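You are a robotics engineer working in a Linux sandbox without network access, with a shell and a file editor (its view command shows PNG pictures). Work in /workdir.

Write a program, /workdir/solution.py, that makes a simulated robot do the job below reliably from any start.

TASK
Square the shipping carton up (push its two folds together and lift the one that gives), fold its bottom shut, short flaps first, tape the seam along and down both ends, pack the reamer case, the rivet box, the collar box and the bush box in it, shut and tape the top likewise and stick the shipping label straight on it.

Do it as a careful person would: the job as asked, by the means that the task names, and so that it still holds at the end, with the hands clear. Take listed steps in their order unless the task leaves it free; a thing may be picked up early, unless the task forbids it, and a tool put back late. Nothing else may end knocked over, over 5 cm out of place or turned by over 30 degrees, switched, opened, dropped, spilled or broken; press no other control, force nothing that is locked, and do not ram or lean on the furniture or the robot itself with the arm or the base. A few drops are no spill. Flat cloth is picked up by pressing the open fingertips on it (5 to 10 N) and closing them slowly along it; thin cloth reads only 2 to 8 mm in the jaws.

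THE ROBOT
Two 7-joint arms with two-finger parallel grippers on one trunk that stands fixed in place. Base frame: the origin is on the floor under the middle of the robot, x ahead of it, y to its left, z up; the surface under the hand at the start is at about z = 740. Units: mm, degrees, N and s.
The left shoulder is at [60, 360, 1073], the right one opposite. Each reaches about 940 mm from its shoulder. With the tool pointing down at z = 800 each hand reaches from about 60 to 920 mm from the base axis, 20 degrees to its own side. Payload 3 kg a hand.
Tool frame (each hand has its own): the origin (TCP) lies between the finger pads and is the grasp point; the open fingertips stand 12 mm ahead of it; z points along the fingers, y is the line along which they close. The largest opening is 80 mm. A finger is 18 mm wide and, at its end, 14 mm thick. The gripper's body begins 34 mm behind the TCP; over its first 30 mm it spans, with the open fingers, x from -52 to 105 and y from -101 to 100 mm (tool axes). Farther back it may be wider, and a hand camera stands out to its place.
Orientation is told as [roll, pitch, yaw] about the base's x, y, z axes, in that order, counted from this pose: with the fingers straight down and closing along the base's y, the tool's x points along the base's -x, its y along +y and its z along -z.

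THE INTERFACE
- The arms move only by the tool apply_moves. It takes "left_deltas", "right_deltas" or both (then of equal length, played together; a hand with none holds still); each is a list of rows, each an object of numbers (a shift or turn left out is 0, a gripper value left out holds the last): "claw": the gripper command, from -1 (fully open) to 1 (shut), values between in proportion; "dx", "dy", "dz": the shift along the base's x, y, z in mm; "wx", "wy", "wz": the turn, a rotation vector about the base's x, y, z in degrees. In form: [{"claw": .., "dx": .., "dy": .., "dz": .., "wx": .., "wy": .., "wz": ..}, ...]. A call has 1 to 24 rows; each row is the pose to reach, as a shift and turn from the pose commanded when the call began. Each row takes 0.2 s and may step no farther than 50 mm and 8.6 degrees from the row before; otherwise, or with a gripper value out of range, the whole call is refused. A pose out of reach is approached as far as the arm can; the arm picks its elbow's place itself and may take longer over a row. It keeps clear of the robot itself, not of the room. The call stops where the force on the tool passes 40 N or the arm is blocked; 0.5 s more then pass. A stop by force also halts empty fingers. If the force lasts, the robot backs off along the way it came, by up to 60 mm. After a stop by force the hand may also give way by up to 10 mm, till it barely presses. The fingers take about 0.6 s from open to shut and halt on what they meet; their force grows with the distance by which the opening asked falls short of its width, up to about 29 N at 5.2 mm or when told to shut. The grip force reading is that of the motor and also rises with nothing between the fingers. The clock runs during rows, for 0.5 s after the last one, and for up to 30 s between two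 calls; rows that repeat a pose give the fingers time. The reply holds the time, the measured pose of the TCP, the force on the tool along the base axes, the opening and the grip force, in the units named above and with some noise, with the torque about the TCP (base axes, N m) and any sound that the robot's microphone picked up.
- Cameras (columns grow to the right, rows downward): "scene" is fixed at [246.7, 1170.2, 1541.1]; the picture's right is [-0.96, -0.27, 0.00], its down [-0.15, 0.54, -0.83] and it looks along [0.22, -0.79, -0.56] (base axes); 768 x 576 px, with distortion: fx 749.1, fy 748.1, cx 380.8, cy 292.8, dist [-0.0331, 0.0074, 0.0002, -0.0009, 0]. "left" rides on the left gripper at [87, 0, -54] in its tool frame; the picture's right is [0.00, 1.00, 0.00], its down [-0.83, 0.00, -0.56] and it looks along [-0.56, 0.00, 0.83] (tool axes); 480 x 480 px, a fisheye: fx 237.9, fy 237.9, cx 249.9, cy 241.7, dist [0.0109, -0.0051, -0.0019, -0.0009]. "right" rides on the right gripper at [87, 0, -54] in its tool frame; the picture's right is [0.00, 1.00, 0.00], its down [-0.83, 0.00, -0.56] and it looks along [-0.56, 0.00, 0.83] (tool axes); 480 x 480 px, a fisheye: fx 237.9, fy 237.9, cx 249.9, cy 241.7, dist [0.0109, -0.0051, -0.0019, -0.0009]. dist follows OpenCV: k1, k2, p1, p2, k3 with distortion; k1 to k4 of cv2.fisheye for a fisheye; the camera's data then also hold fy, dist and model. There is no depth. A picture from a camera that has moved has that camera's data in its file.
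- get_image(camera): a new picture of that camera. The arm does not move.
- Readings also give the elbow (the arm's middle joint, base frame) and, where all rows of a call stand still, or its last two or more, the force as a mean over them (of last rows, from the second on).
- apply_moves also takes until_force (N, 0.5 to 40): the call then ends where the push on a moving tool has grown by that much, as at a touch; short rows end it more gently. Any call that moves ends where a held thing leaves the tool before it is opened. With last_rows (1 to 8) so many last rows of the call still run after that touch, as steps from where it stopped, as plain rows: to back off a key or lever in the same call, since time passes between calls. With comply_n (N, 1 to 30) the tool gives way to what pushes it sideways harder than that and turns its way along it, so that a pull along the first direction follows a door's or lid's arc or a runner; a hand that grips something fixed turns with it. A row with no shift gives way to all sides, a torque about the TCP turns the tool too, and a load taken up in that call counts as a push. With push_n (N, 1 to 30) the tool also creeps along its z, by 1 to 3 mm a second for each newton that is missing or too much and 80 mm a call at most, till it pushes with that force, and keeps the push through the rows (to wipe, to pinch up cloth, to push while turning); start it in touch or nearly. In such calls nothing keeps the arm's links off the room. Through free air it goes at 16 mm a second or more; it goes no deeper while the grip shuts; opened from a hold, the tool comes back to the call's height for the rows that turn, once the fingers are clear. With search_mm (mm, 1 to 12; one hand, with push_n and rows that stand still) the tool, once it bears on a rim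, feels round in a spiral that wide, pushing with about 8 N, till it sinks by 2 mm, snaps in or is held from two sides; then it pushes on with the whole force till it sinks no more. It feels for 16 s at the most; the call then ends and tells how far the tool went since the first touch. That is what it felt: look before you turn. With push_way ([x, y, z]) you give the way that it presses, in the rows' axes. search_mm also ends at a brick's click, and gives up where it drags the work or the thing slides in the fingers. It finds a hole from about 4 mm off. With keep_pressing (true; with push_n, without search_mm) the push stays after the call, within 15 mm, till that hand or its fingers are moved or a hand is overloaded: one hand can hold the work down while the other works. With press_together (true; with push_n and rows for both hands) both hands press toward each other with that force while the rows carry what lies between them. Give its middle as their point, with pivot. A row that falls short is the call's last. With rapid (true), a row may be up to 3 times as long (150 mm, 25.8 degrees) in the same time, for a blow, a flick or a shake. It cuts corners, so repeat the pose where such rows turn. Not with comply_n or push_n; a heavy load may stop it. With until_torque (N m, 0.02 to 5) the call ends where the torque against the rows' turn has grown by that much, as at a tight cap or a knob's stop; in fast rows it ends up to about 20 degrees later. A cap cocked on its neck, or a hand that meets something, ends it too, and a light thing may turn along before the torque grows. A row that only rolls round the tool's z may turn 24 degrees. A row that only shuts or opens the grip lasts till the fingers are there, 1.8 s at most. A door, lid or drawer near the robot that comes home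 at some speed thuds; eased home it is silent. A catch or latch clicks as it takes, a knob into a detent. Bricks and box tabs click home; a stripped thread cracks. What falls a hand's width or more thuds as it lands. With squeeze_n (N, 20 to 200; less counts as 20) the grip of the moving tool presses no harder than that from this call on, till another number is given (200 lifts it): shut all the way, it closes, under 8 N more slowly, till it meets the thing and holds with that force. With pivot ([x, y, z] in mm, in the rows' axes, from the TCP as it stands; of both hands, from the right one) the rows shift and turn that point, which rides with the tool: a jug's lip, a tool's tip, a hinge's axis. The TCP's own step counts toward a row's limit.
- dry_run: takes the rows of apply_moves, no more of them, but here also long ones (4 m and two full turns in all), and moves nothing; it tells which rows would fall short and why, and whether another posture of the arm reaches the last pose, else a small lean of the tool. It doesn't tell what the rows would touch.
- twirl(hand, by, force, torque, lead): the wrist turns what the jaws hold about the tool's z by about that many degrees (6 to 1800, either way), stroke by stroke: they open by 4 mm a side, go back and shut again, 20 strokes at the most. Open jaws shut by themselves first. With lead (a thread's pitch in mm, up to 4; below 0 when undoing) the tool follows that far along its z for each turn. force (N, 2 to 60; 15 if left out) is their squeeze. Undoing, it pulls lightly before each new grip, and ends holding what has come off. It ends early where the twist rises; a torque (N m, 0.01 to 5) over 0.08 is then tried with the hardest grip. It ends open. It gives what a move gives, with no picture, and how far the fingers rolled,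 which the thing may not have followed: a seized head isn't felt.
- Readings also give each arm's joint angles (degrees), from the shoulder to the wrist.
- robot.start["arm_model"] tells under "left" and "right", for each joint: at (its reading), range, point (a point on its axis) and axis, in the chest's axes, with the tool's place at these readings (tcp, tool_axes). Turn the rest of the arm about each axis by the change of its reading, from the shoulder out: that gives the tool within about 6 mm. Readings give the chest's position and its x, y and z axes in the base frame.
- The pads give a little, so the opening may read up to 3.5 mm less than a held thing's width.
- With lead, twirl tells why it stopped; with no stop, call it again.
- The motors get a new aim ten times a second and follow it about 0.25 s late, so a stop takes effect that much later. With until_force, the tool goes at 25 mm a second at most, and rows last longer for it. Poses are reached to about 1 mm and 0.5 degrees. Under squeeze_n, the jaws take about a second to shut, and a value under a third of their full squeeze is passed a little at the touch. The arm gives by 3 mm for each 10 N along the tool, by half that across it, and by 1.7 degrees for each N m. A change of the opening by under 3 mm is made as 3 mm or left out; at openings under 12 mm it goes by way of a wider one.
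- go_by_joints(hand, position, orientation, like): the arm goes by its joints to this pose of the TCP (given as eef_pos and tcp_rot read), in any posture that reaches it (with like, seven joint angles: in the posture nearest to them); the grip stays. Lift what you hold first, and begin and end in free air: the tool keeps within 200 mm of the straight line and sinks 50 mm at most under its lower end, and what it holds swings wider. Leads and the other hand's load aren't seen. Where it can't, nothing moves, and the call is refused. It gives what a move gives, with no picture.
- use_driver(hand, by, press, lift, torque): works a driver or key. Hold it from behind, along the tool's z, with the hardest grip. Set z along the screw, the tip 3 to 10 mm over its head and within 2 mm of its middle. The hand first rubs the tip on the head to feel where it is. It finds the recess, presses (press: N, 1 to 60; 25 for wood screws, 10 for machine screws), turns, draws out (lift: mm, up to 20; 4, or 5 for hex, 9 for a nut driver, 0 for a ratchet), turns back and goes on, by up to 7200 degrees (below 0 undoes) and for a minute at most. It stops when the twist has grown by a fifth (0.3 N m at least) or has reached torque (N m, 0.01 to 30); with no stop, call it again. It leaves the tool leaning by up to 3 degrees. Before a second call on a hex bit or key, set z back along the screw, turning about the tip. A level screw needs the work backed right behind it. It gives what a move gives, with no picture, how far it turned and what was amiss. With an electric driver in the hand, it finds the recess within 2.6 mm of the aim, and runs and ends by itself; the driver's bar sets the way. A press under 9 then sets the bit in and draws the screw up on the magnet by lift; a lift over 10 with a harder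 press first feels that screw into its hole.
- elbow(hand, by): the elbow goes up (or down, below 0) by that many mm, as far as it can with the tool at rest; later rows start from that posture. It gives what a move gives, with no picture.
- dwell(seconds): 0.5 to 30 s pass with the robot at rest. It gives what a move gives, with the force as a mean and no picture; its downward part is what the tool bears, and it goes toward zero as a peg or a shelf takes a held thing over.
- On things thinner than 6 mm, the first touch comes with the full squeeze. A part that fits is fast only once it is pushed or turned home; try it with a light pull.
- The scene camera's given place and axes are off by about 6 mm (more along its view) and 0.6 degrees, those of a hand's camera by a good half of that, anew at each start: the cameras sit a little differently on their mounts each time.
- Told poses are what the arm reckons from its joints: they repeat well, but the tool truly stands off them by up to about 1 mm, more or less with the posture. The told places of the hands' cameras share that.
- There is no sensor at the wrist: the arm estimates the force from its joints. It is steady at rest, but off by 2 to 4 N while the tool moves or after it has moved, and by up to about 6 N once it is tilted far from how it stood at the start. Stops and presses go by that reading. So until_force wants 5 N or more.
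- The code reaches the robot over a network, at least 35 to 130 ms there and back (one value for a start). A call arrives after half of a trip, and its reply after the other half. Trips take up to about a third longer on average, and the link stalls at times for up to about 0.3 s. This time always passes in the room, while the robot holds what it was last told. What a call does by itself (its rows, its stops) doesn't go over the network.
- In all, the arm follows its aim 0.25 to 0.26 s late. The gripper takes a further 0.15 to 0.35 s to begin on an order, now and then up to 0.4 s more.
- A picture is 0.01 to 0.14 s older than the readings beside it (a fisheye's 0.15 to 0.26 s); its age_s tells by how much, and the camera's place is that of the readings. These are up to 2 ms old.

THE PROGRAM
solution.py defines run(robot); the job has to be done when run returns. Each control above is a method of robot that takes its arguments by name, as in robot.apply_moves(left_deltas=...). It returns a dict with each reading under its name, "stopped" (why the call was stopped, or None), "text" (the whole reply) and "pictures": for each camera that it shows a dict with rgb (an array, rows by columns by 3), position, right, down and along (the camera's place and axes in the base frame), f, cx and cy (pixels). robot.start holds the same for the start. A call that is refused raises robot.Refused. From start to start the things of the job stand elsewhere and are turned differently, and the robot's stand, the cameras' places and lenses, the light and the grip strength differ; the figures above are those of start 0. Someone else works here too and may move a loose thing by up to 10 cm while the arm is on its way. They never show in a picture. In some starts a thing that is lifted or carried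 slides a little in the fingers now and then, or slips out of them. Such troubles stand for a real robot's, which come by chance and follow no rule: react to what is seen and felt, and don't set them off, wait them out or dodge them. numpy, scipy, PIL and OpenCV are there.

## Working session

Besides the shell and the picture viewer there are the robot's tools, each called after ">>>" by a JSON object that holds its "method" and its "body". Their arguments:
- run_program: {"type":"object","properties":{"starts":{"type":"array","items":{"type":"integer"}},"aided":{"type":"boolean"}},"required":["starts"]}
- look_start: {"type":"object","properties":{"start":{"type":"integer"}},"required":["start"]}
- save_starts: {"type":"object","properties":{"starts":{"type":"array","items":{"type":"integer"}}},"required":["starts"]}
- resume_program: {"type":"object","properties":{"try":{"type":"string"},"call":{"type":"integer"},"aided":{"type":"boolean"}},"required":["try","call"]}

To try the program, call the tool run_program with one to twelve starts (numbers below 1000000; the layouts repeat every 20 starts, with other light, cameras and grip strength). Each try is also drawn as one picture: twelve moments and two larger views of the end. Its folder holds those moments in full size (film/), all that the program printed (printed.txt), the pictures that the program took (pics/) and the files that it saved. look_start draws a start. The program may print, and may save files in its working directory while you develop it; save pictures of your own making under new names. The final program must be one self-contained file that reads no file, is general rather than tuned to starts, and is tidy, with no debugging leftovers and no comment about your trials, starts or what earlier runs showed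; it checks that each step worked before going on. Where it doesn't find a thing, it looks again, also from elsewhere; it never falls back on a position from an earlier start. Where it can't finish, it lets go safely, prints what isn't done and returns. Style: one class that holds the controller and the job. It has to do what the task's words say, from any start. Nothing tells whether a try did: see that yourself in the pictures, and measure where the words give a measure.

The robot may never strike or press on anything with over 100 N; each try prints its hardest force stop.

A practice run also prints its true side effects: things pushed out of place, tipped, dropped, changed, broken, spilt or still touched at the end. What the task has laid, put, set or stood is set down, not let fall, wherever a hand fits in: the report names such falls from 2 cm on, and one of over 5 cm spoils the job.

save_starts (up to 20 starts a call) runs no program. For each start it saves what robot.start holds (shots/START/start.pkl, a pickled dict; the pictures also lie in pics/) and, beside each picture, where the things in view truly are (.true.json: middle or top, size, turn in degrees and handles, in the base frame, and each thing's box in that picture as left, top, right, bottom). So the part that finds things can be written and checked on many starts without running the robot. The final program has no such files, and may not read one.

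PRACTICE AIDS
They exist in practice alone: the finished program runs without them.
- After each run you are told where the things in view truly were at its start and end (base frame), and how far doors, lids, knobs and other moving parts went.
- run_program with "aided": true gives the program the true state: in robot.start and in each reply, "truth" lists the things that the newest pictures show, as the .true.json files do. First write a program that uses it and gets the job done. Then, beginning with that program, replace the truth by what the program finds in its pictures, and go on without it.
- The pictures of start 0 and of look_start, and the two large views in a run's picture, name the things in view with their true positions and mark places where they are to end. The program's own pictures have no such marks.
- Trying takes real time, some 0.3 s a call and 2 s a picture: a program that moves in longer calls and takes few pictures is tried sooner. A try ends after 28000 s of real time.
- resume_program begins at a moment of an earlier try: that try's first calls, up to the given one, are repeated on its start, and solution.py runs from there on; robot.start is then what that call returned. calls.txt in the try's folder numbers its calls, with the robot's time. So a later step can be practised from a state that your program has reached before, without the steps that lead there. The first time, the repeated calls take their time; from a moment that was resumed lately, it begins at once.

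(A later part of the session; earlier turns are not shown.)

>>> {"method": "run_program", "body": {"starts": [16], "aided": true}}

```text
start 16: the program ran to its end; ended at 18 s after 17 calls; force stops 0; side effects: none; picture: runs/002_start16/film.png
truly, at the start (base frame, mm): shipping carton middle [502.0, -30.0, 742.0], turned -90.0 degrees; reamer case middle [722.0, -3.0, 752.0], turned -104.0 degrees; shipping carton inside top [457.0, -30.0, 818.0], turned -90.0 degrees; rivet box middle [564.0, 312.0, 758.0], turned -18.0 degrees; collar box middle [654.0, 226.0, 758.0], turned -5.0 degrees; bush box middle [416.0, 327.0, 757.0], turned -97.0 degrees; shipping label middle [727.0, -385.0, 815.0], turned -90.0 degrees; shipping carton back top flap middle [591.0, -180.0, 751.0], turned to 0.0 degrees (shut 90.0, open 0.0); label feeder middle [753.0, -385.0, 777.0], turned -90.0 degrees; shipping carton back wall middle [502.0, -180.0, 751.0], turned to 178.0 degrees (shut 90.0, open 0.0); red tray middle [647.0, 600.0, 757.0], turned -90.0 degrees; red tape gun middle [511.0, -475.0, 769.0], turned 0.0 degrees; green tray middle [442.0, 603.0, 757.0], turned -90.0 degrees; shipping carton back bottom flap middle [413.0, -180.0, 751.0], turned to 0.0 degrees (shut 90.0, open 0.0); shipping carton front top flap middle [591.0, -30.0, 742.0], turned to 0.0 degrees (shut 90.0, open 0.0); leaflet middle [881.0, -35.0, 873.0], turned -90.0 degrees
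truly, at the end (base frame, mm): reamer case middle [722.0, -3.0, 752.0], turned -104.0 degrees; shipping carton inside top [457.0, -30.0, 818.0], turned -90.0 degrees; rivet box middle [564.0, 312.0, 758.0], turned -18.0 degrees; collar box middle [654.0, 226.0, 758.0], turned -5.0 degrees; bush box middle [416.0, 327.0, 757.0], turned -97.0 degrees; shipping label middle [727.0, -385.0, 815.0], turned -90.0 degrees; leaflet middle [881.0, -35.0, 873.0], turned -90.0 degrees; shipping carton left top flap middle [587.0, 0.0, 748.0], turned to 0.0 degrees (shut 90.0, open 0.0); red tape gun middle [511.0, -475.0, 769.0], turned 0.0 degrees; shipping carton front top flap middle [591.0, -30.0, 742.0], turned to 0.0 degrees (shut 90.0, open 0.0); label feeder middle [753.0, -385.0, 777.0], turned -90.0 degrees; shipping carton back top flap middle [591.0, -180.0, 751.0], turned to 0.0 degrees (shut 90.0, open 0.0); shipping carton right wall middle [502.0, -210.0, 744.0], turned to 2.0 degrees (shut 90.0, open 0.0); shipping carton left wall middle [502.0, 0.0, 748.0], turned to 2.0 degrees (shut 90.0, open 0.0); shipping carton back wall middle [502.0, -180.0, 751.0], turned to 178.0 degrees (shut 90.0, open 0.0); shipping carton right bottom flap middle [417.0, -210.0, 744.0], turned to -0.0 degrees (shut 90.0, open 0.0)
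truly, parts that move: shipping carton back top flap turns from 90 (shut) to 0 (open) degrees: 0 at the start, 0 to 0 on the way, 0 at the end; shipping carton back wall turns from 90 (shut) to 0 (open) degrees: 178 at the start, 178 to 178 on the way, 178 at the end; shipping carton back bottom flap turns from 90 (shut) to 0 (open) degrees: 0 at the start, 0 to 0 on the way, 0 at the end; shipping carton front top flap turns from 90 (shut) to 0 (open) degrees: 0 at the start, 0 to 0 on the way, 0 at the end; shipping carton left top flap turns from 90 (shut) to 0 (open) degrees: 0 at the start, 0 to 0 on the way, 0 at the end; shipping carton right top flap turns from 90 (shut) to 0 (open) degrees: -0 at the start, -0 to -0 on the way, -0 at the end; shipping carton right wall turns from 90 (shut) to 0 (open) degrees: 2 at the start, 2 to 2 on the way, 2 at the end; shipping carton right bottom flap turns from 90 (shut) to 0 (open) degrees: -0 at the start, -0 to -0 on the way, -0 at the end
 box', 'centre': [564.0, 312.0, 758.0], 'size': [85.0, 55.0, 36.0], 'yaw': -18.0, 'tilt': 0, 'foot_top_z': [740.0, 776.0]}, {'name': 'collar box', 'centre': [654.0, 226.0, 758.0], 'size': [70.0, 50.0, 36.0], 'yaw': -5.0, 'tilt': 0, 'foot_top_z': [740.0, 776.0]}, {'name': 'bush box', 'centre': [416.0, 327.0, 757.0], 'size': [60.0, 45.0, 34.0], 'yaw': -97.0, 'tilt': 0, 'foot_top_z': [740.0, 774.0]}, {'name': 'shipping label', 'centre': [727.0, -385.0, 815.0], 'size': [76.0, 114.0, 0.0], 'yaw': -90.0, 'tilt': 0, 'foot_top_z': [814.0, 816.0]}, {'name': 'leaflet', 'centre': [881.0, -35.0, 873.0], 'size': [420.0, 193.0, 265.0], 'yaw': -90.0, 'tilt': 0, 'foot_top_z': [740.0, 1005.0]}, {'name': 'shipping carton left top flap', 'centre': [587.0, 0.0, 748.0], 'handles': [[617.0, 0.0, 748.0]],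 'moves': 'turns', 'axis': [0.0, 1.0, -0.03], 'pivot': [549.0, 0.0, 748.0], 'now': 0.0, 'shut_open': [90.0, 0.0]}, {'name': 'red tape gun', 'centre': [511.0, -475.0, 769.0], 'size': [307.0, 125.0, 58.0], 'yaw': 0.0, 'tilt': 0, 'foot_top_z': [740.0, 798.0], 'handles': [[417.0, -492.0, 769.0]]}, {'name': 'shipping carton front top flap', 'centre': [591.0, -30.0, 742.0], 'handles': [[621.0, -30.0, 742.0]], 'moves': 'turns', 'axis': [0.0, -1.0, 0.0], 'pivot': [553.0, -30.0, 742.0], 'now': 0.0, 'shut_open': [90.0, 0.0]}, {'name': 'label feeder', 'centre': [753.0, -385.0, 777.0], 'size': [120.0, 118.0, 75.0], 'yaw': -90.0, 'tilt': 0, 'foot_top_z': [740.0, 815.0]}, {'name': 'shipping carton right top flap', 'centre': [587.0, -210.0, 744.0], 'handles': [[617.0, -210.0, 744.0]], 'moves': 'turns', 'axis': [0.0, -1.0, 0.03], 'pivot': [549.0, -210.0, 744.0], 'now': -0.0, 'shut_open': [90.0, 0.0]}, {'name': 'shipping carton back top flap', 'centre': [591.0, -180.0, 751.0], 'handles': [[621.0, -180.0, 751.0]], 'moves': 'turns', 'axis': [0.0, 1.0, 0.0], 'pivot': [553.0, -180.0, 751.0], 'now': 0.0, 'shut_open': [90.0, 0.0]}, {'name': 'shipping carton right wall', 'centre': [502.0, -210.0, 744.0], 'moves': 'turns', 'axis': [-1.0, 0.0, 0.0], 'pivot': [502.0, -135.0, 743.0], 'now': 2.0, 'shut_open': [90.0, 0.0]}, {'name': 'shipping carton left wall', 'centre': [502.0, 0.0, 748.0], 'moves': 'turns', 'axis': [-1.0, 0.0, 0.0], 'pivot': [502.0, -75.0, 749.0], 'now': 2.0, 'shut_open': [90.0, 0.0]}, {'name': 'shipping carton back wall', 'centre': [502.0, -180.0, 751.0], 'moves': 'turns', 'axis': [-1.0, 0.0, 0.0], 'pivot': [502.0, -285.0, 749.0], 'now': 178.0, 'shut_open': [90.0, 0.0]}], 'pictures': {}}
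```

```bash
cd /workdir; ls -R runs | head -80; cut -c1-400 runs/002_start16/printed.txt; cat runs/002_start16/calls.txt | cut -c1-200
```

```text
runs:
002_start16

runs/002_start16:
calls.txt
film
film.png
pics
printed.txt
solution.py

runs/002_start16/film:
00_0s.png
01_0s.png
02_5s.png
03_5s.png
04_11s.png
05_11s.png
06_17s.png
07_17s.png
08_17s.png
09_17s.png
10_18s.png
11_18s.png

runs/002_start16/pics:
000_left.json
000_left.png
000_right.json
000_right.png
000_scene.json
000_scene.png
002_right.json
002_right.png
004_right.json
004_right.png
007_right.json
007_right.png
010_right.json
010_right.png
014_right.json
014_right.png
018_left.json
018_left.png
019_scene.json
019_scene.png
/workdir/runs/002_start16 ['.link', 'solution.py', 'printed.txt', 'pics'] ['Refused', 'start']
[{'name': 'shipping carton', 'centre': [502.0, -30.0, 742.0], 'size': [210.0, 101.0, 4.0], 'yaw': -90.0, 'tilt': 0, 'foot_top_z': [740.0, 743.0]}, {'name': 'reamer case', 'centre': [722.0, -3.0, 752.0], 'size': [125.0, 40.0, 24.0], 'yaw': -104.0, 'tilt': 0, 'foot_top_z': [740.0, 764.0]}, {'name': 'shipping carton inside', 'top': [457.0, -30.0, 818.0], 'size': [198.0, 138.0], 'yaw': -90.0}, {'name'
move 7 rows 1.36 s None 2.0 [550.6, -474.9, 936.4] [0.1, 34.0, -0.1] []
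pic 0.94 ['stopped', 'text', 'taken', 'truth', 'pictures']
time_s: 2.0
left_eef_pos: [584.2, 358.2, 1019.7]
left_tcp_rot: [0.0, -0.1, 0.0]
left_ft_force: [0.4, 0.2, 0.3]
left_torque: [0.01, -0.01, 0.02]
left_opening: 80.0
left_grip_force: 0.1
left_joint angles: [0.3, -0.6, -0.1, 127.3, 0.0, 53.2, 0.2]
left_elbow: [139.1, 360.0, 1390.0]
right_eef_pos: [550.6, -474.9, 936.4]
right_tcp_rot: [0.1, 34.0, -0.1]
right_ft_force: [-0.5, 0.4, -0.1]
right_torque: [-0.02, 0.26, 0.02]
right_opening: 80.0
right_grip_force: 0.0
right_joint angles: [-5.8, 22.1, -5.6, 107.2, -4.2, 84.2, -9.8]
right_elbow: [252.8, -388.0, 1335.0]
right joints allow a turn about the tool's z of: [170.0, -210.0]
chest position: [-0.2, 0.3, 1073.0]
chest axes: [[1.0, 0.0, 0.0003], [0.0, 1.0, -0.0003], [-0.0003, 0.0003, 1.0]]
move 4 rows 1.39 s None 3.5 [641.8, -475.4, 852.8] [-0.1, 20.3, 0.3] []
pic 0.83 ['stopped', 'text', 'taken', 'truth', 'pictures']
move 6 rows 1.8 s None 5.4 [631.3, -419.6, 835.0] [-40.0, -0.6, -0.1] []
pic 1.58 ['stopped', 'text', 'taken', 'truth', 'pictures']
move 6 rows 1.69 s None 7.4 [600.3, -473.8, 949.5] [0.1, 0.1, 0.4] []
move 5 rows 1.69 s None 9.1 [630.6, -531.3, 835.1] [40.2, 0.2, 0.1] []
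pic 1.73 ['stopped', 'text', 'taken', 'truth', 'pictures']
move 6 rows 1.81 s None 11.0 [600.6, -475.4, 950.3] [-0.3, -0.6, 0.1] []
move 4 rows 1.88 s None 12.6 [712.0, -384.2, 909.4] [0.1, 0.4, 0.0] []
pic 0.91 ['stopped', 'text', 'taken', 'truth', 'pictures']
move 5 rows 1.17 s None 14.3 [599.9, -375.3, 1049.7] [0.1, -0.3, -0.1] []
move 10 rows 1.56 s None 17.1 [786.4, 20.2, 973.8] [0.2, -9.9, 0.2] []
pic 1.5 ['stopped', 'text', 'taken', 'truth', 'pictures']
pic 1.1 ['stopped', 'text', 'taken', 'truth', 'pictures']
{'stopped': None, 'text': 'left hand would fall short: row 1 (row 1: the arm is stretched; short by 366.0 mm and 0.0 degrees; no clear posture reaches the last pose from here)', 'left hand would fall short': 'row 1 (row 1: the arm is stretched; short by 366.0 mm and 0.0 degrees; no clear posture reaches the last pose from here)', 'truth': [{'name': 'reamer case', 'centre': [722.0, -3.0, 752.0], 's
1 2.0 s apply_moves
2 2.1 s get_image
3 3.5 s apply_moves
4 3.6 s get_image
5 5.4 s apply_moves
6 5.5 s get_image
7 7.4 s apply_moves
8 9.1 s apply_moves
9 9.2 s get_image
10 11.0 s apply_moves
11 12.6 s apply_moves
12 12.7 s get_image
13 14.3 s apply_moves
14 17.1 s apply_moves
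15 17.3 s get_image
16 17.4 s get_image
17 17.5 s dry_run
```

```bash
cd /workdir; cat > dev/mont.py <<'EOF'
import sys
from PIL import Image, ImageDraw
# usage: mont.py out cols size files...
out,cols,size=sys.argv[1],int(sys.argv[2]),int(sys.argv[3]); fs=sys.argv[4:]
ims=[]
for f in fs:
    im=Image.open(f).convert('RGB'); k=size/im.width
    im=im.resize((size,int(im.height*k)),Image.LANCZOS)
    ImageDraw.Draw(im).text((4,4),f.split('/')[-1],fill=(255,255,0))
    ims.append(im)
h=max(i.height for i in ims)
W=Image.new('RGB',(cols*size,h*((len(ims)+cols-1)//cols)))
for i,im in enumerate(ims): W.paste(im,((i%cols)*size,(i//cols)*h))
W.save(out)
EOF
P=runs/002_start16/pics; python3 dev/mont.py /tmp/a.png 2 900 $P/002_right.png $P/004_right.png $P/007_right.png $P/010_right.png;  python3 dev/mont.py /tmp/b.png 2 960 $P/014_right.png $P/018_left.png
```

```text
(no output)
```

View /tmp/a.png

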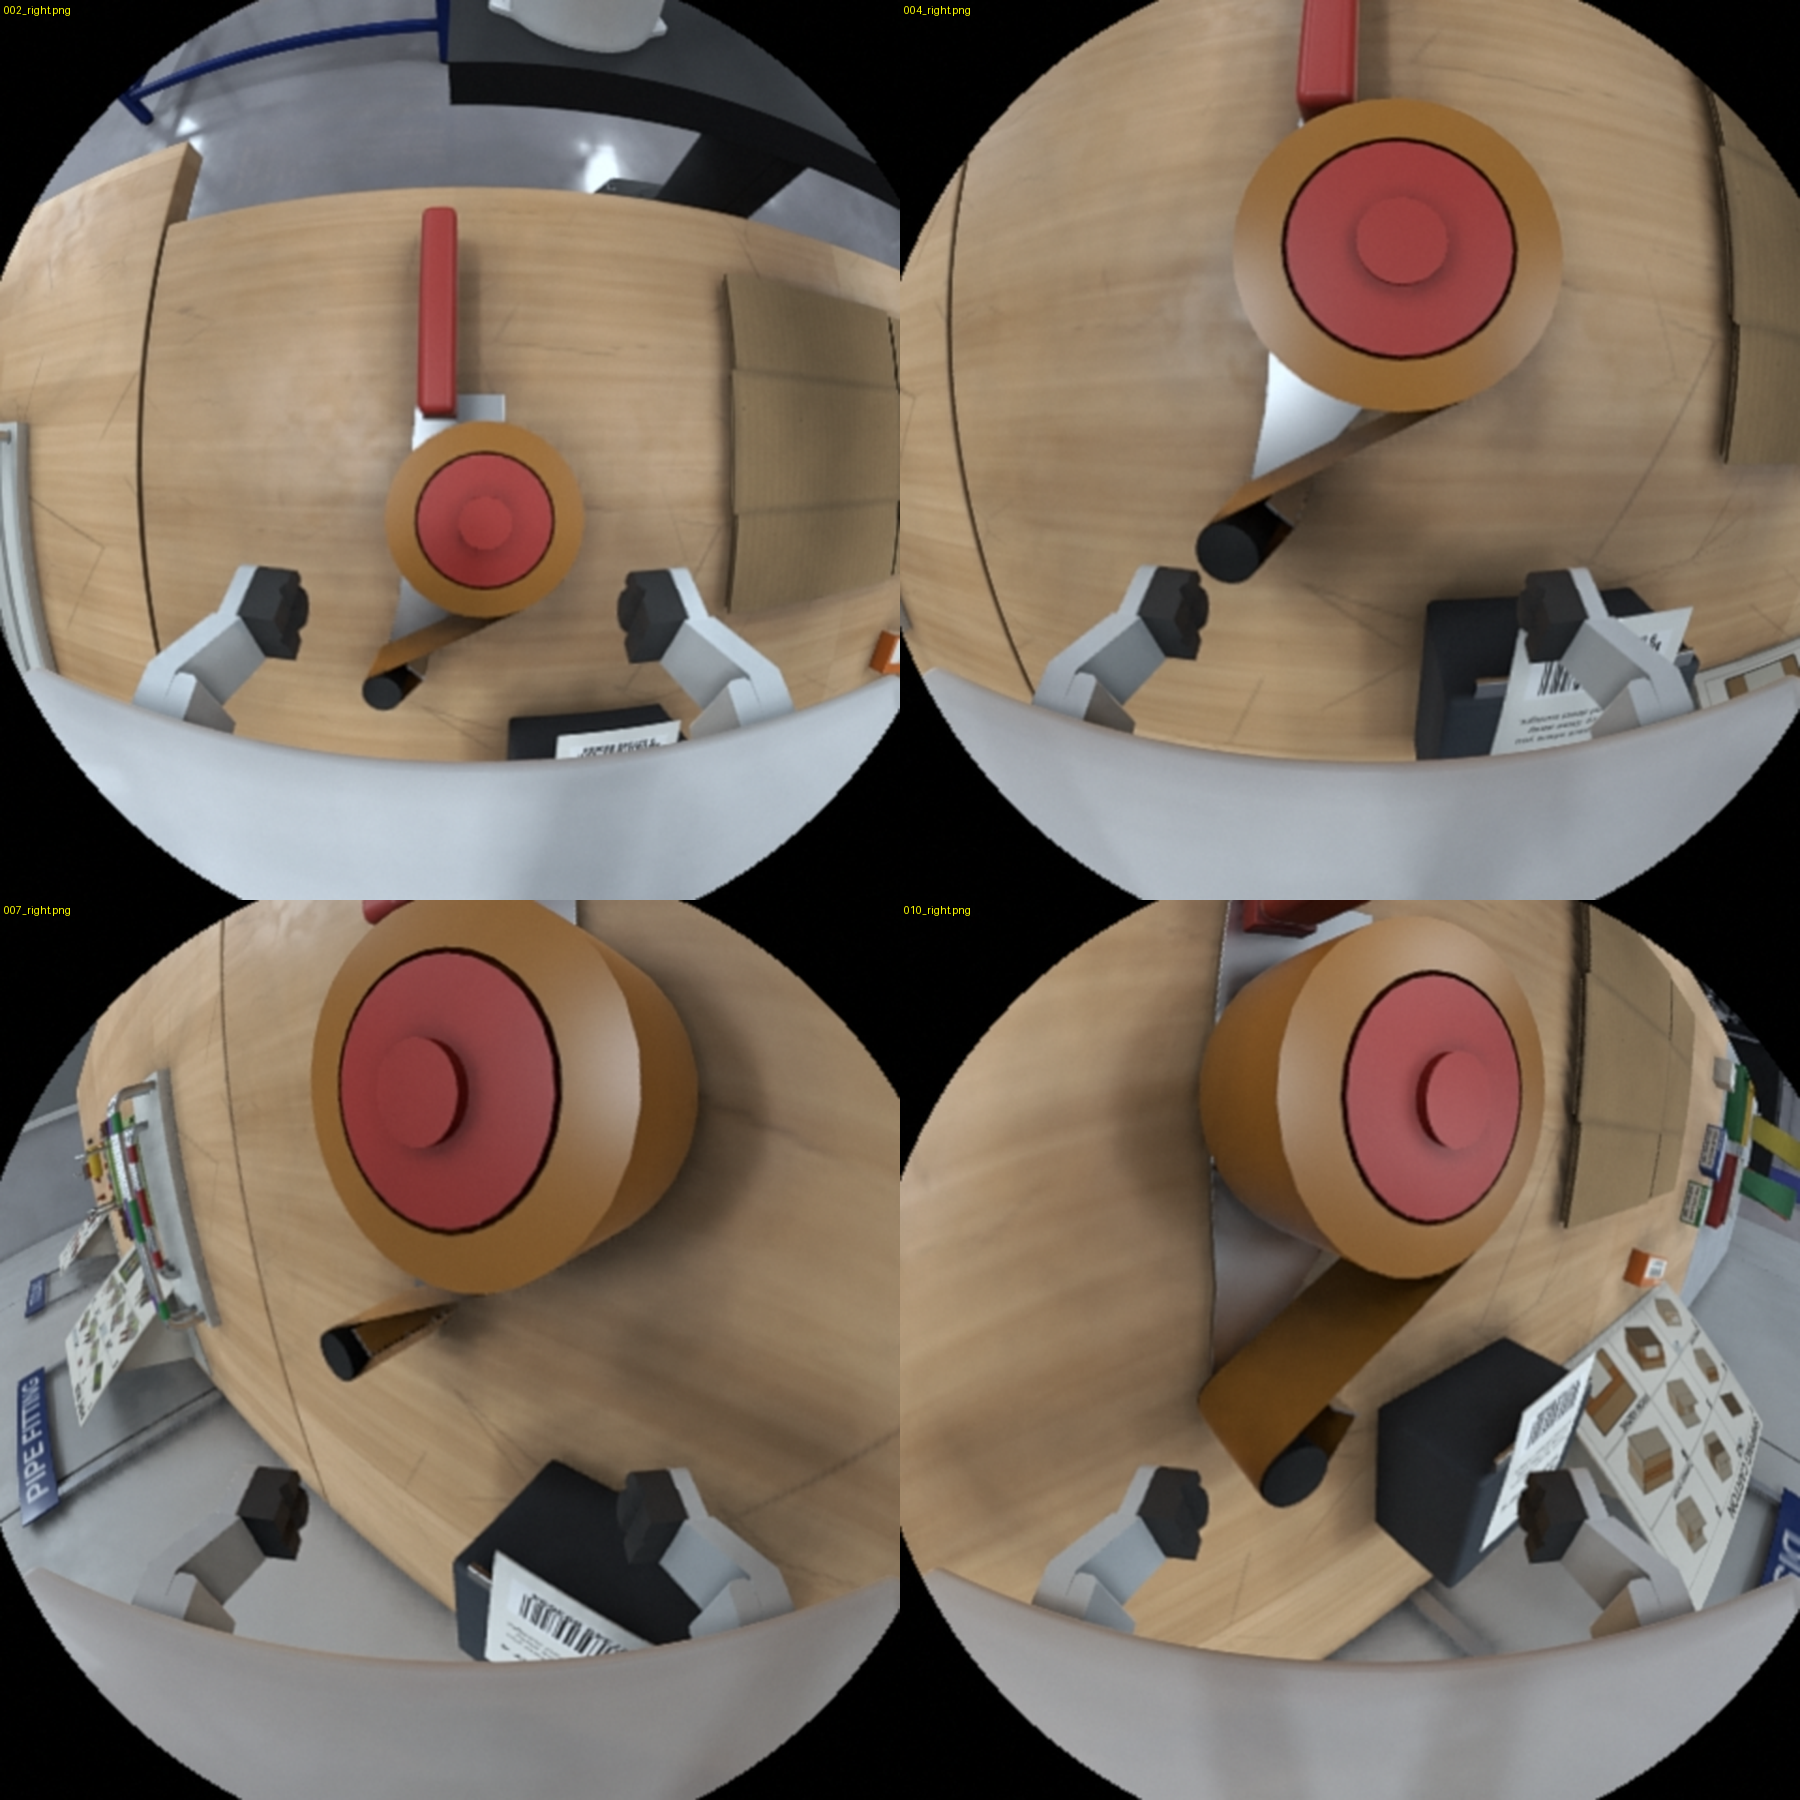

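View /tmp/b.png

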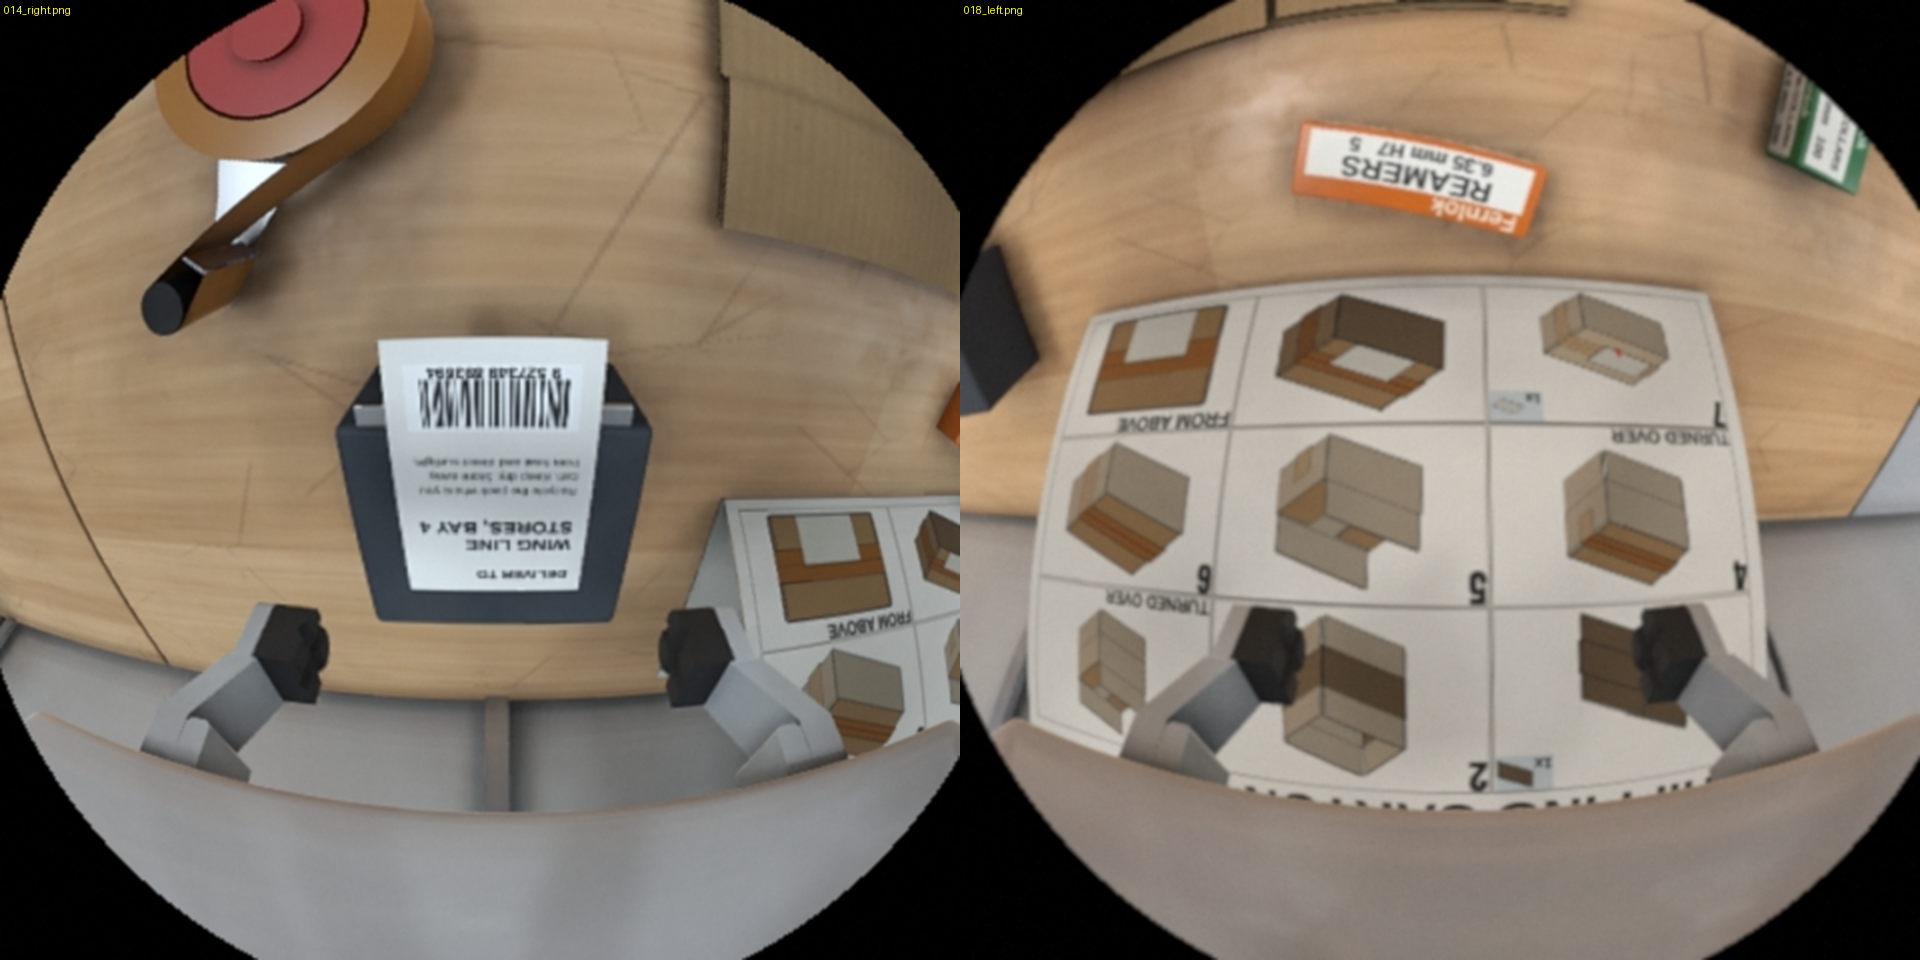

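```bash
cd /workdir; cat > dev/cam.py <<'EOF'
import numpy as np, json, cv2
from PIL import Image
def load(path):
    c=json.load(open(path.replace('.png','.json')))
    for k in ('position','right','down','along','dist'): c[k]=np.array(c[k],float)
    c['rgb']=np.array(Image.open(path).convert('RGB')); return c
def project(c,P):
    P=np.asarray(P,float)-c['position']
    x,y,z=P@c['right'],P@c['down'],P@c['along']; k=c['dist']
    if c['model']=='fisheye':
        r=np.hypot(x,y)+1e-9; t=np.arctan2(r,z); t2=t*t
        d=t*(1+t2*(k[0]+t2*(k[1]+t2*(k[2]+t2*k[3]))))/r
        u,v=x*d,y*d
    else:
        x,y=x/z,y/z; r2=x*x+y*y; g=1+r2*(k[0]+r2*(k[1]+r2*k[4]))
        u=x*g+2*k[2]*x*y+k[3]*(r2+2*x*x); v=y*g+k[2]*(r2+2*y*y)+2*k[3]*x*y
    return np.stack([c['f']*u+c['cx'],c['fy']*v+c['cy']],-1)
def ray(c,uv):
    uv=np.asarray(uv,float).reshape(-1,1,2); K=np.array([[c['f'],0,c['cx']],[0,c['fy'],c['cy']],[0,0,1]])
    n=(cv2.fisheye.undistortPoints(uv,K,c['dist']) if c['model']=='fisheye' else cv2.undistortPoints(uv,K,c['dist'])).reshape(-1,2)
    d=n[:,:1]*c['right']+n[:,1:]*c['down']+c['along']
    return d/np.linalg.norm(d,axis=1,keepdims=True)
def plane(c,o,ex,ey,w,h,s):
    """picture of the plane through o; columns along ex, rows along ey; s px per mm"""
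    a=(np.arange(int(w*s))+.5)/s-w/2; b=(np.arange(int(h*s))+.5)/s-h/2
    P=np.array(o,float)+a[None,:,None]*np.array(ex,float)+b[:,None,None]*np.array(ey,float)
    m=project(c,P).astype(np.float32)
    return cv2.remap(c['rgb'],m[...,0],m[...,1],cv2.INTER_CUBIC)
def grid(im,o2,w,h,s,sx=1,sy=1,step=10):
    im=im.copy()
    for v in range(int(np.ceil((o2[0]-w/2)/step))*step,int(o2[0]+w/2),step):
        x=int(round((sx*(v-o2[0])+w/2)*s)); im[:,x:x+1]=(im[:,x:x+1]*.6+np.array([0,255,255])*.4); 
        if v%(2*step)==0: cv2.putText(im,str(v),(x-14,12),0,.4,(255,255,0))
    for v in range(int(np.ceil((o2[1]-h/2)/step))*step,int(o2[1]+h/2),step):
        y=int(round((sy*(v-o2[1])+h/2)*s)); im[y:y+1]=(im[y:y+1]*.6+np.array([0,255,255])*.4)
        if v%(2*step)==0: cv2.putText(im,str(v),(0,y+4),0,.4,(255,255,0))
    return im
EOF
cat > /tmp/t.py <<'EOF'
import sys; sys.path.insert(0,'/workdir/dev')
from cam import *
P='/workdir/runs/002_start16/pics/'
c=load(P+'002_right.png'); a=grid(plane(c,[515,-475,793],[1,0,0],[0,-1,0],340,150,4),(515,-475),340,150,4,1,-1)
ims=[]
for n in ['004','014']:
    c=load(P+n+'_right.png'); ims.append(grid(plane(c,[640,-510,793],[1,0,0],[0,-1,0],85,75,8),(640,-510),85,75,8,1,-1,5))
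Image.fromarray(np.vstack([a,np.hstack(ims)])).save('/tmp/a.png')
EOF
python3 /tmp/t.py
```

```text
(no output)
```

View /tmp/a.png

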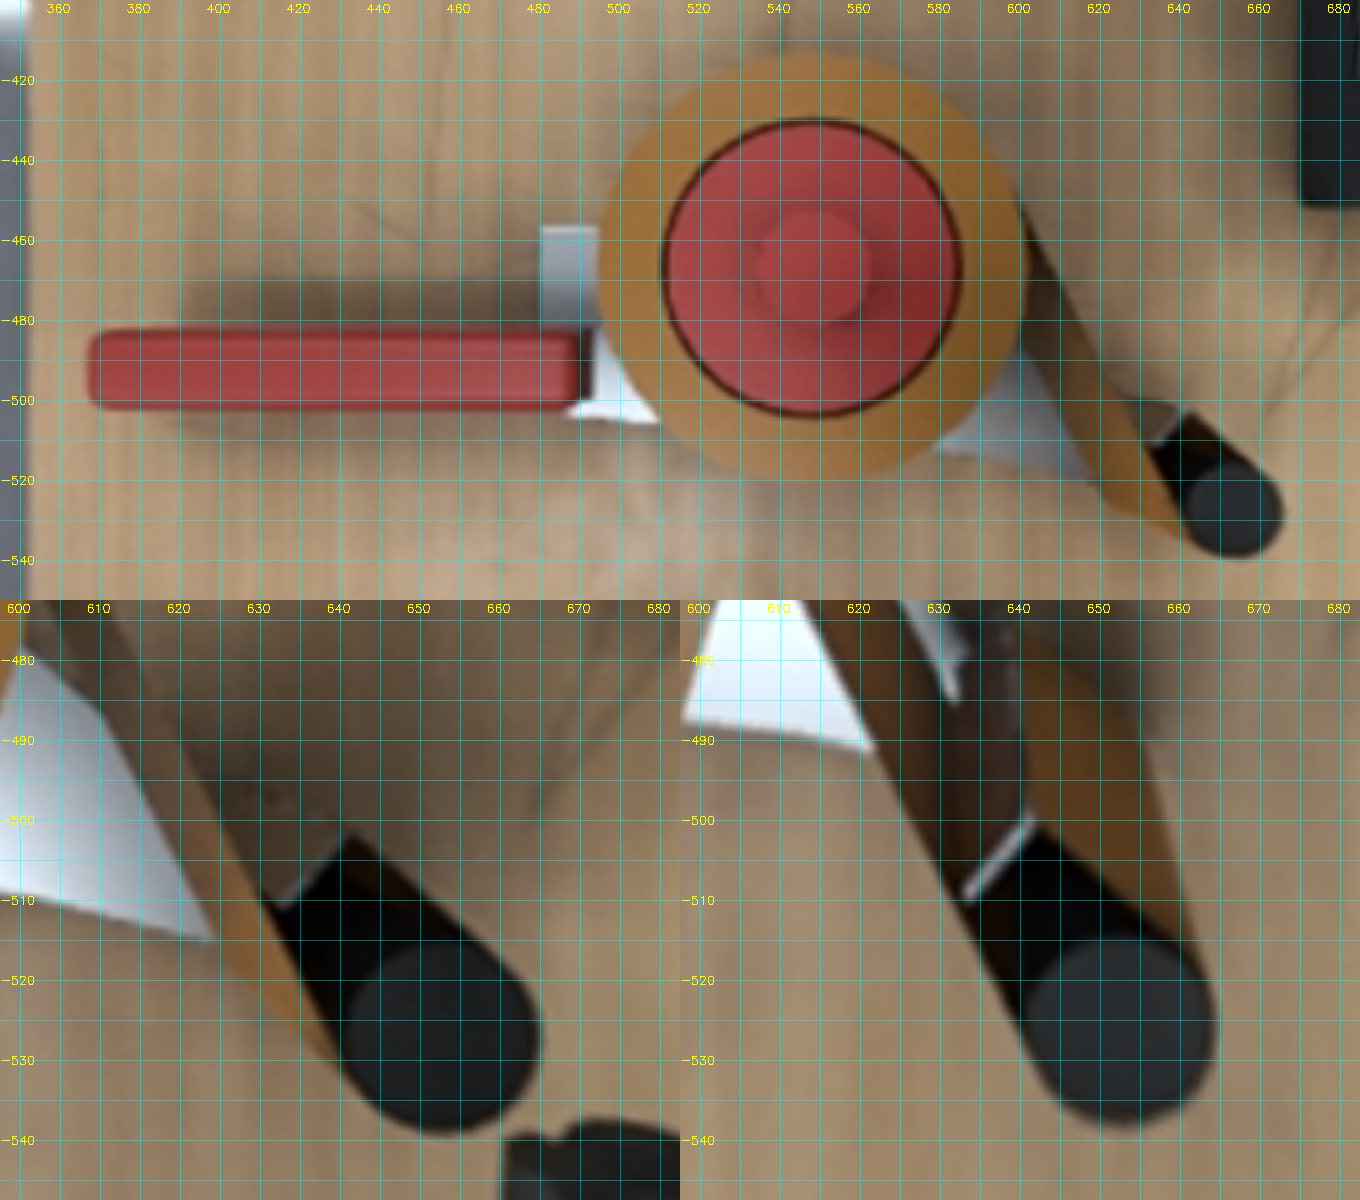

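```bash
cd /workdir; cat > dev/base.py <<'EOF'
import math, time, os, pickle
import numpy as np, cv2
from scipy.spatial.transform import Rotation as Rot
np.set_printoptions(precision=1,suppress=True,linewidth=200)
DOWN=np.diag([-1.,1,-1])
X,Y,Z=np.eye(3)
TABLE=740.
def rot(axis,deg): return Rot.from_rotvec(np.asarray(axis,float)*deg,degrees=True).as_matrix()
def rpy(r,p,y): return Rot.from_euler('xyz',[r,p,y],degrees=True).as_matrix()@DOWN
def frame(p=(0,0,0),R=np.eye(3)):
    T=np.eye(4); T[:3,:3]=R; T[:3,3]=p; return T
def shift(v): return frame(v)
def turn(axis,deg,about=(0,0,0)):
    R=rot(axis,deg); a=np.asarray(about,float); return frame(a-R@a,R)
def at(T,p): return np.asarray(p,float)@T[:3,:3].T+T[:3,3]
def tool(p,along,x=None,y=None):
    z=np.asarray(along,float); z=z/np.linalg.norm(z)
    if x is None: x=np.cross(y,z)
    x=np.asarray(x,float); x=x-z*(x@z); x=x/np.linalg.norm(x)
    return frame(p,np.stack([x,np.cross(z,x),z],1))
def gap(A,B): return B[:3,3]-A[:3,3], Rot.from_matrix(B[:3,:3]@A[:3,:3].T).as_rotvec(degrees=True)
def blend(A,B,a):
    d,w=gap(A,B); return frame(A[:3,3]+a*d,rot(w,a)@A[:3,:3])
inv=np.linalg.inv
def sd(a): return math.sin(math.radians(a))
def cd(a): return math.cos(math.radians(a))
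HANDS=('left','right')
class Base:
    def __init__(s,robot):
        s.robot=robot; s.now=robot.start; s.aim={h:s.pose(h) for h in HANDS}; s.f=open('log.txt','a'); s.n=0; s.T={}
        s.note(robot.start)
    def log(s,*a): print(*a,file=s.f,flush=True)
    def note(s,o):
        for t in o.get('truth') or []: s.T[t['name'].replace('shipping carton ','')]=t
    def pose(s,h): return frame(s.now[h+'_eef_pos'],rpy(*s.now[h+'_tcp_rot']))
    def force(s,h): return np.array(s.now[h+'_ft_force'])
    def call(s,name,**kw):
        t=time.time(); o=getattr(s.robot,name)(**kw); s.n+=1; s.note(o)
        if 'left_eef_pos' in o:
            s.now=o
            hs=[h for h in HANDS if h+'_deltas' in kw or kw.get('hand')==h] or HANDS
            s.log(f"#{s.n} t={o['time_s']} ({time.time()-t:.1f}s)",*[f"{h[0].upper()} {o[h+'_eef_pos']} {o[h+'_tcp_rot']} F{o[h+'_ft_force']} M{o[h+'_torque']} o{o[h+'_opening']}" for h in hs],o['stopped'] or '',
              *[f'{k}: {v}' for k,v in o.items() if not any(k.startswith(p) for p in('left_','right_','chest','time_s','stopped','text','truth','pictures','right joints','left joints'))])
        return o
    def move(s,left=None,right=None,claw=None,mm=40,deg=8,hold=0,**opts):
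        paths={h:[p] if isinstance(p,np.ndarray) else list(p) for h,p in(('left',left),('right',right)) if p is not None}
        n=max(map(len,paths.values())); rows={h:[] for h in paths}; prev={h:s.aim[h] for h in paths}
        for i in range(n):
            goal={h:p[min(i,len(p)-1)] for h,p in paths.items()}
            k=max([1]+[math.ceil(max(np.linalg.norm(d)/mm,np.linalg.norm(w)/deg)-1e-6) for d,w in(gap(prev[h],goal[h]) for h in paths)])
            for h in paths: rows[h]+=[blend(prev[h],goal[h],(j+1)/k) for j in range(k)]
            prev=goal
        for h in paths: rows[h]+=[rows[h][-1]]*hold
        n=len(rows[h])
        for i in range(0,n,24):
            kw=dict(opts)
            for h in paths:
                out=[]
                for P in rows[h][i:i+24]:
                    d,w=gap(s.aim[h],P); r=dict(zip(('dx','dy','dz','wx','wy','wz'),map(float,(*d,*w))))
                    c=claw.get(h) if isinstance(claw,dict) else claw
                    if c is not None: r['claw']=float(c)
                    out.append(r)
                kw[h+'_deltas']=out
            o=s.call('apply_moves',**kw)
            for h in paths:
                s.aim[h]=rows[h][min(i+24,n)-1]
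                d,w=gap(s.aim[h],s.pose(h))
                if o['stopped'] or 'push_n' in opts or np.linalg.norm(d)>12:
                    if not o['stopped'] and 'push_n' not in opts: s.log('   SHORT',h,d,w)
                    s.aim[h]=s.pose(h)
            if o['stopped']: return o['stopped']
    def grip(s,h,mm,hold=2,**kw): return s.move(**{h:s.aim[h]},claw=1-mm/40,hold=hold,**kw)
    def pic(s,c='scene',state=True):
        o=s.call('get_image',camera=c); s.log(f'#{s.n} pic',c)
        if state: s.state(o)
        return o['pictures'][c]
    def state(s,o):
        out=[]
        for t in o.get('truth') or []:
            n=t['name']
            if n=='shipping carton': out.insert(0,f"carton {t['centre']} yaw {t['yaw']} tilt {t['tilt']}")
            elif 'now' in t: out.append(''.join(w[0] for w in n.split()[2:]).replace('bbf','Bb').replace('btf','Bt').replace('bw','Bw')+f"={t['now']:.0f}")
            elif 'gun' in n: out.append(f"gun {t['centre']} {t['yaw']} {t['tilt']}")
        s.log('    ',' '.join(sorted(out)))
EOF
cat > dev/mk.sh <<'EOF'
#!/bin/bash
cd /workdir/dev; cat base.py "$@" > ../solution.py; python3 -m py_compile ../solution.py
EOF
chmod +x dev/mk.sh
cat > dev/e1.py <<'EOF'
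def run(robot):
    s=Base(robot); c=s.T['shipping carton']
    F=frame([*c['centre'][:2],TABLE],rot(Z,c['yaw']))
    L=lambda x,z,t=0: F@tool([x,0,z],[sd(t),0,-cd(t)],x=[-1,0,0]) if t<1 else F@tool([x,0,z],[sd(t),0,-cd(t)],x=[-cd(t),0,-sd(t)])
    L=lambda x,z: F@tool([x,0,z],-Z,x=-X)
    R=lambda x,z: F@tool([x,0,z],-Z,x=X)
    s.move(left=[L(-125,150),L(-125,30)],right=[R(275,150),R(275,30)],claw=-.5)
    s.move(left=L(-125,14),right=R(275,14),mm=8)
    s.pic('left'); s.pic('right')
    s.move(left=L(-114,14),right=R(266,14),mm=4)
    for x in (264,262,260,258):
        s.move(right=R(x,14),hold=2)
    s.pic('right')
    for a in (5,10,15,25,35,45):
        s.move(right=R(105+9+150*cd(a)-5,14+150*sd(a)-4),left=s.aim['left'],mm=8,hold=2)
        s.pic('scene')
    s.pic('left'); s.pic('right')
EOF
dev/mk.sh e1.py
```

```text
(no output)
```

>>> {"method": "run_program", "body": {"starts": [16], "aided": true}}

```text
start 16: the program ran to its end; ended at 21 s after 24 calls; force stops 1, the hardest at 42 N; side effects: none; picture: runs/003_start16/film.png
truly, at the start (base frame, mm): shipping carton middle [502.0, -30.0, 742.0], turned -90.0 degrees; reamer case middle [722.0, -3.0, 752.0], turned -104.0 degrees; shipping carton inside top [457.0, -30.0, 818.0], turned -90.0 degrees; rivet box middle [564.0, 312.0, 758.0], turned -18.0 degrees; collar box middle [654.0, 226.0, 758.0], turned -5.0 degrees; bush box middle [416.0, 327.0, 757.0], turned -97.0 degrees; shipping label middle [727.0, -385.0, 815.0], turned -90.0 degrees; shipping carton back top flap middle [591.0, -180.0, 751.0], turned to 0.0 degrees (shut 90.0, open 0.0); label feeder middle [753.0, -385.0, 777.0], turned -90.0 degrees; shipping carton back wall middle [502.0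, -180.0, 751.0], turned to 178.0 degrees (shut 90.0, open 0.0); red tray middle [647.0, 600.0, 757.0], turned -90.0 degrees; red tape gun middle [511.0, -475.0, 769.0], turned 0.0 degrees; green tray middle [442.0, 603.0, 757.0], turned -90.0 degrees; shipping carton back bottom flap middle [413.0, -180.0, 751.0], turned to 0.0 degrees (shut 90.0, open 0.0); shipping carton front top flap middle [591.0, -30.0, 742.0], turned to 0.0 degrees (shut 90.0, open 0.0); leaflet middle [881.0, -35.0, 873.0], turned -90.0 degrees
truly, at the end (base frame, mm): shipping carton middle [503.0, -20.0, 742.0], turned -90.0 degrees; reamer case middle [722.0, -3.0, 752.0], turned -104.0 degrees; shipping carton inside top [458.0, -20.0, 818.0], turned -90.0 degrees; rivet box middle [564.0, 312.0, 758.0], turned -18.0 degrees; collar box middle [654.0, 226.0, 758.0], turned -5.0 degrees; shipping label middle [727.0, -385.0, 815.0], turned -90.0 degrees; shipping carton left wall middle [503.0, 10.0, 748.0], turned to 2.0 degrees (shut 90.0, open 0.0); shipping carton left bottom flap middle [418.0, 10.0, 748.0], turned to 0.2 degrees (shut 90.0, open 0.0); shipping carton left top flap middle [588.0, 9.0, 748.0], turned to 0.2 degrees (shut 90.0, open 0.0); shipping carton right wall middle [502.0, -201.0, 744.0], turned to 2.0 degrees (shut 90.0, open 0.0); shipping carton back wall middle [502.0, -170.0, 751.0], turned to 178.0 degrees (shut 90.0, open 0.0); shipping carton front bottom flap middle [414.0, -20.0, 742.0], turned to 0.2 degrees (shut 90.0, open 0.0); shipping carton front top flap middle [592.0, -21.0, 742.0], turned to 0.0 degrees (shut 90.0, open 0.0); shipping carton right top flap middle [587.0, -201.0, 744.0], turned to 0.1 degrees (shut 90.0, open 0.0); shipping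 carton right bottom flap middle [417.0, -200.0, 744.0], turned to 0.1 degrees (shut 90.0, open 0.0); shipping carton back top flap middle [591.0, -171.0, 751.0], turned to -0.1 degrees (shut 90.0, open 0.0)
truly, parts that move: shipping carton back top flap turns from 90 (shut) to 0 (open) degrees: 0 at the start, -0.1 to 0 on the way, -0.1 at the end; shipping carton back wall turns from 90 (shut) to 0 (open) degrees: 178 at the start, 178 to 178 on the way, 178 at the end; shipping carton back bottom flap turns from 90 (shut) to 0 (open) degrees: 0 at the start, 0 to 0 on the way, 0 at the end; shipping carton front top flap turns from 90 (shut) to 0 (open) degrees: 0 at the start, 0 to 0 on the way, 0 at the end; shipping carton left wall turns from 90 (shut) to 0 (open) degrees: 2 at the start, 2 to 2 on the way, 2 at the end; shipping carton left bottom flap turns from 90 (shut) to 0 (open) degrees: 0 at the start, 0 to 0.2 on the way, 0.2 at the end; shipping carton left top flap turns from 90 (shut) to 0 (open) degrees: 0 at the start, 0 to 0.2 on the way, 0.2 at the end; shipping carton front bottom flap turns from 90 (shut) to 0 (open) degrees: 0 at the start, 0 to 0.2 on the way, 0.2 at the end
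```

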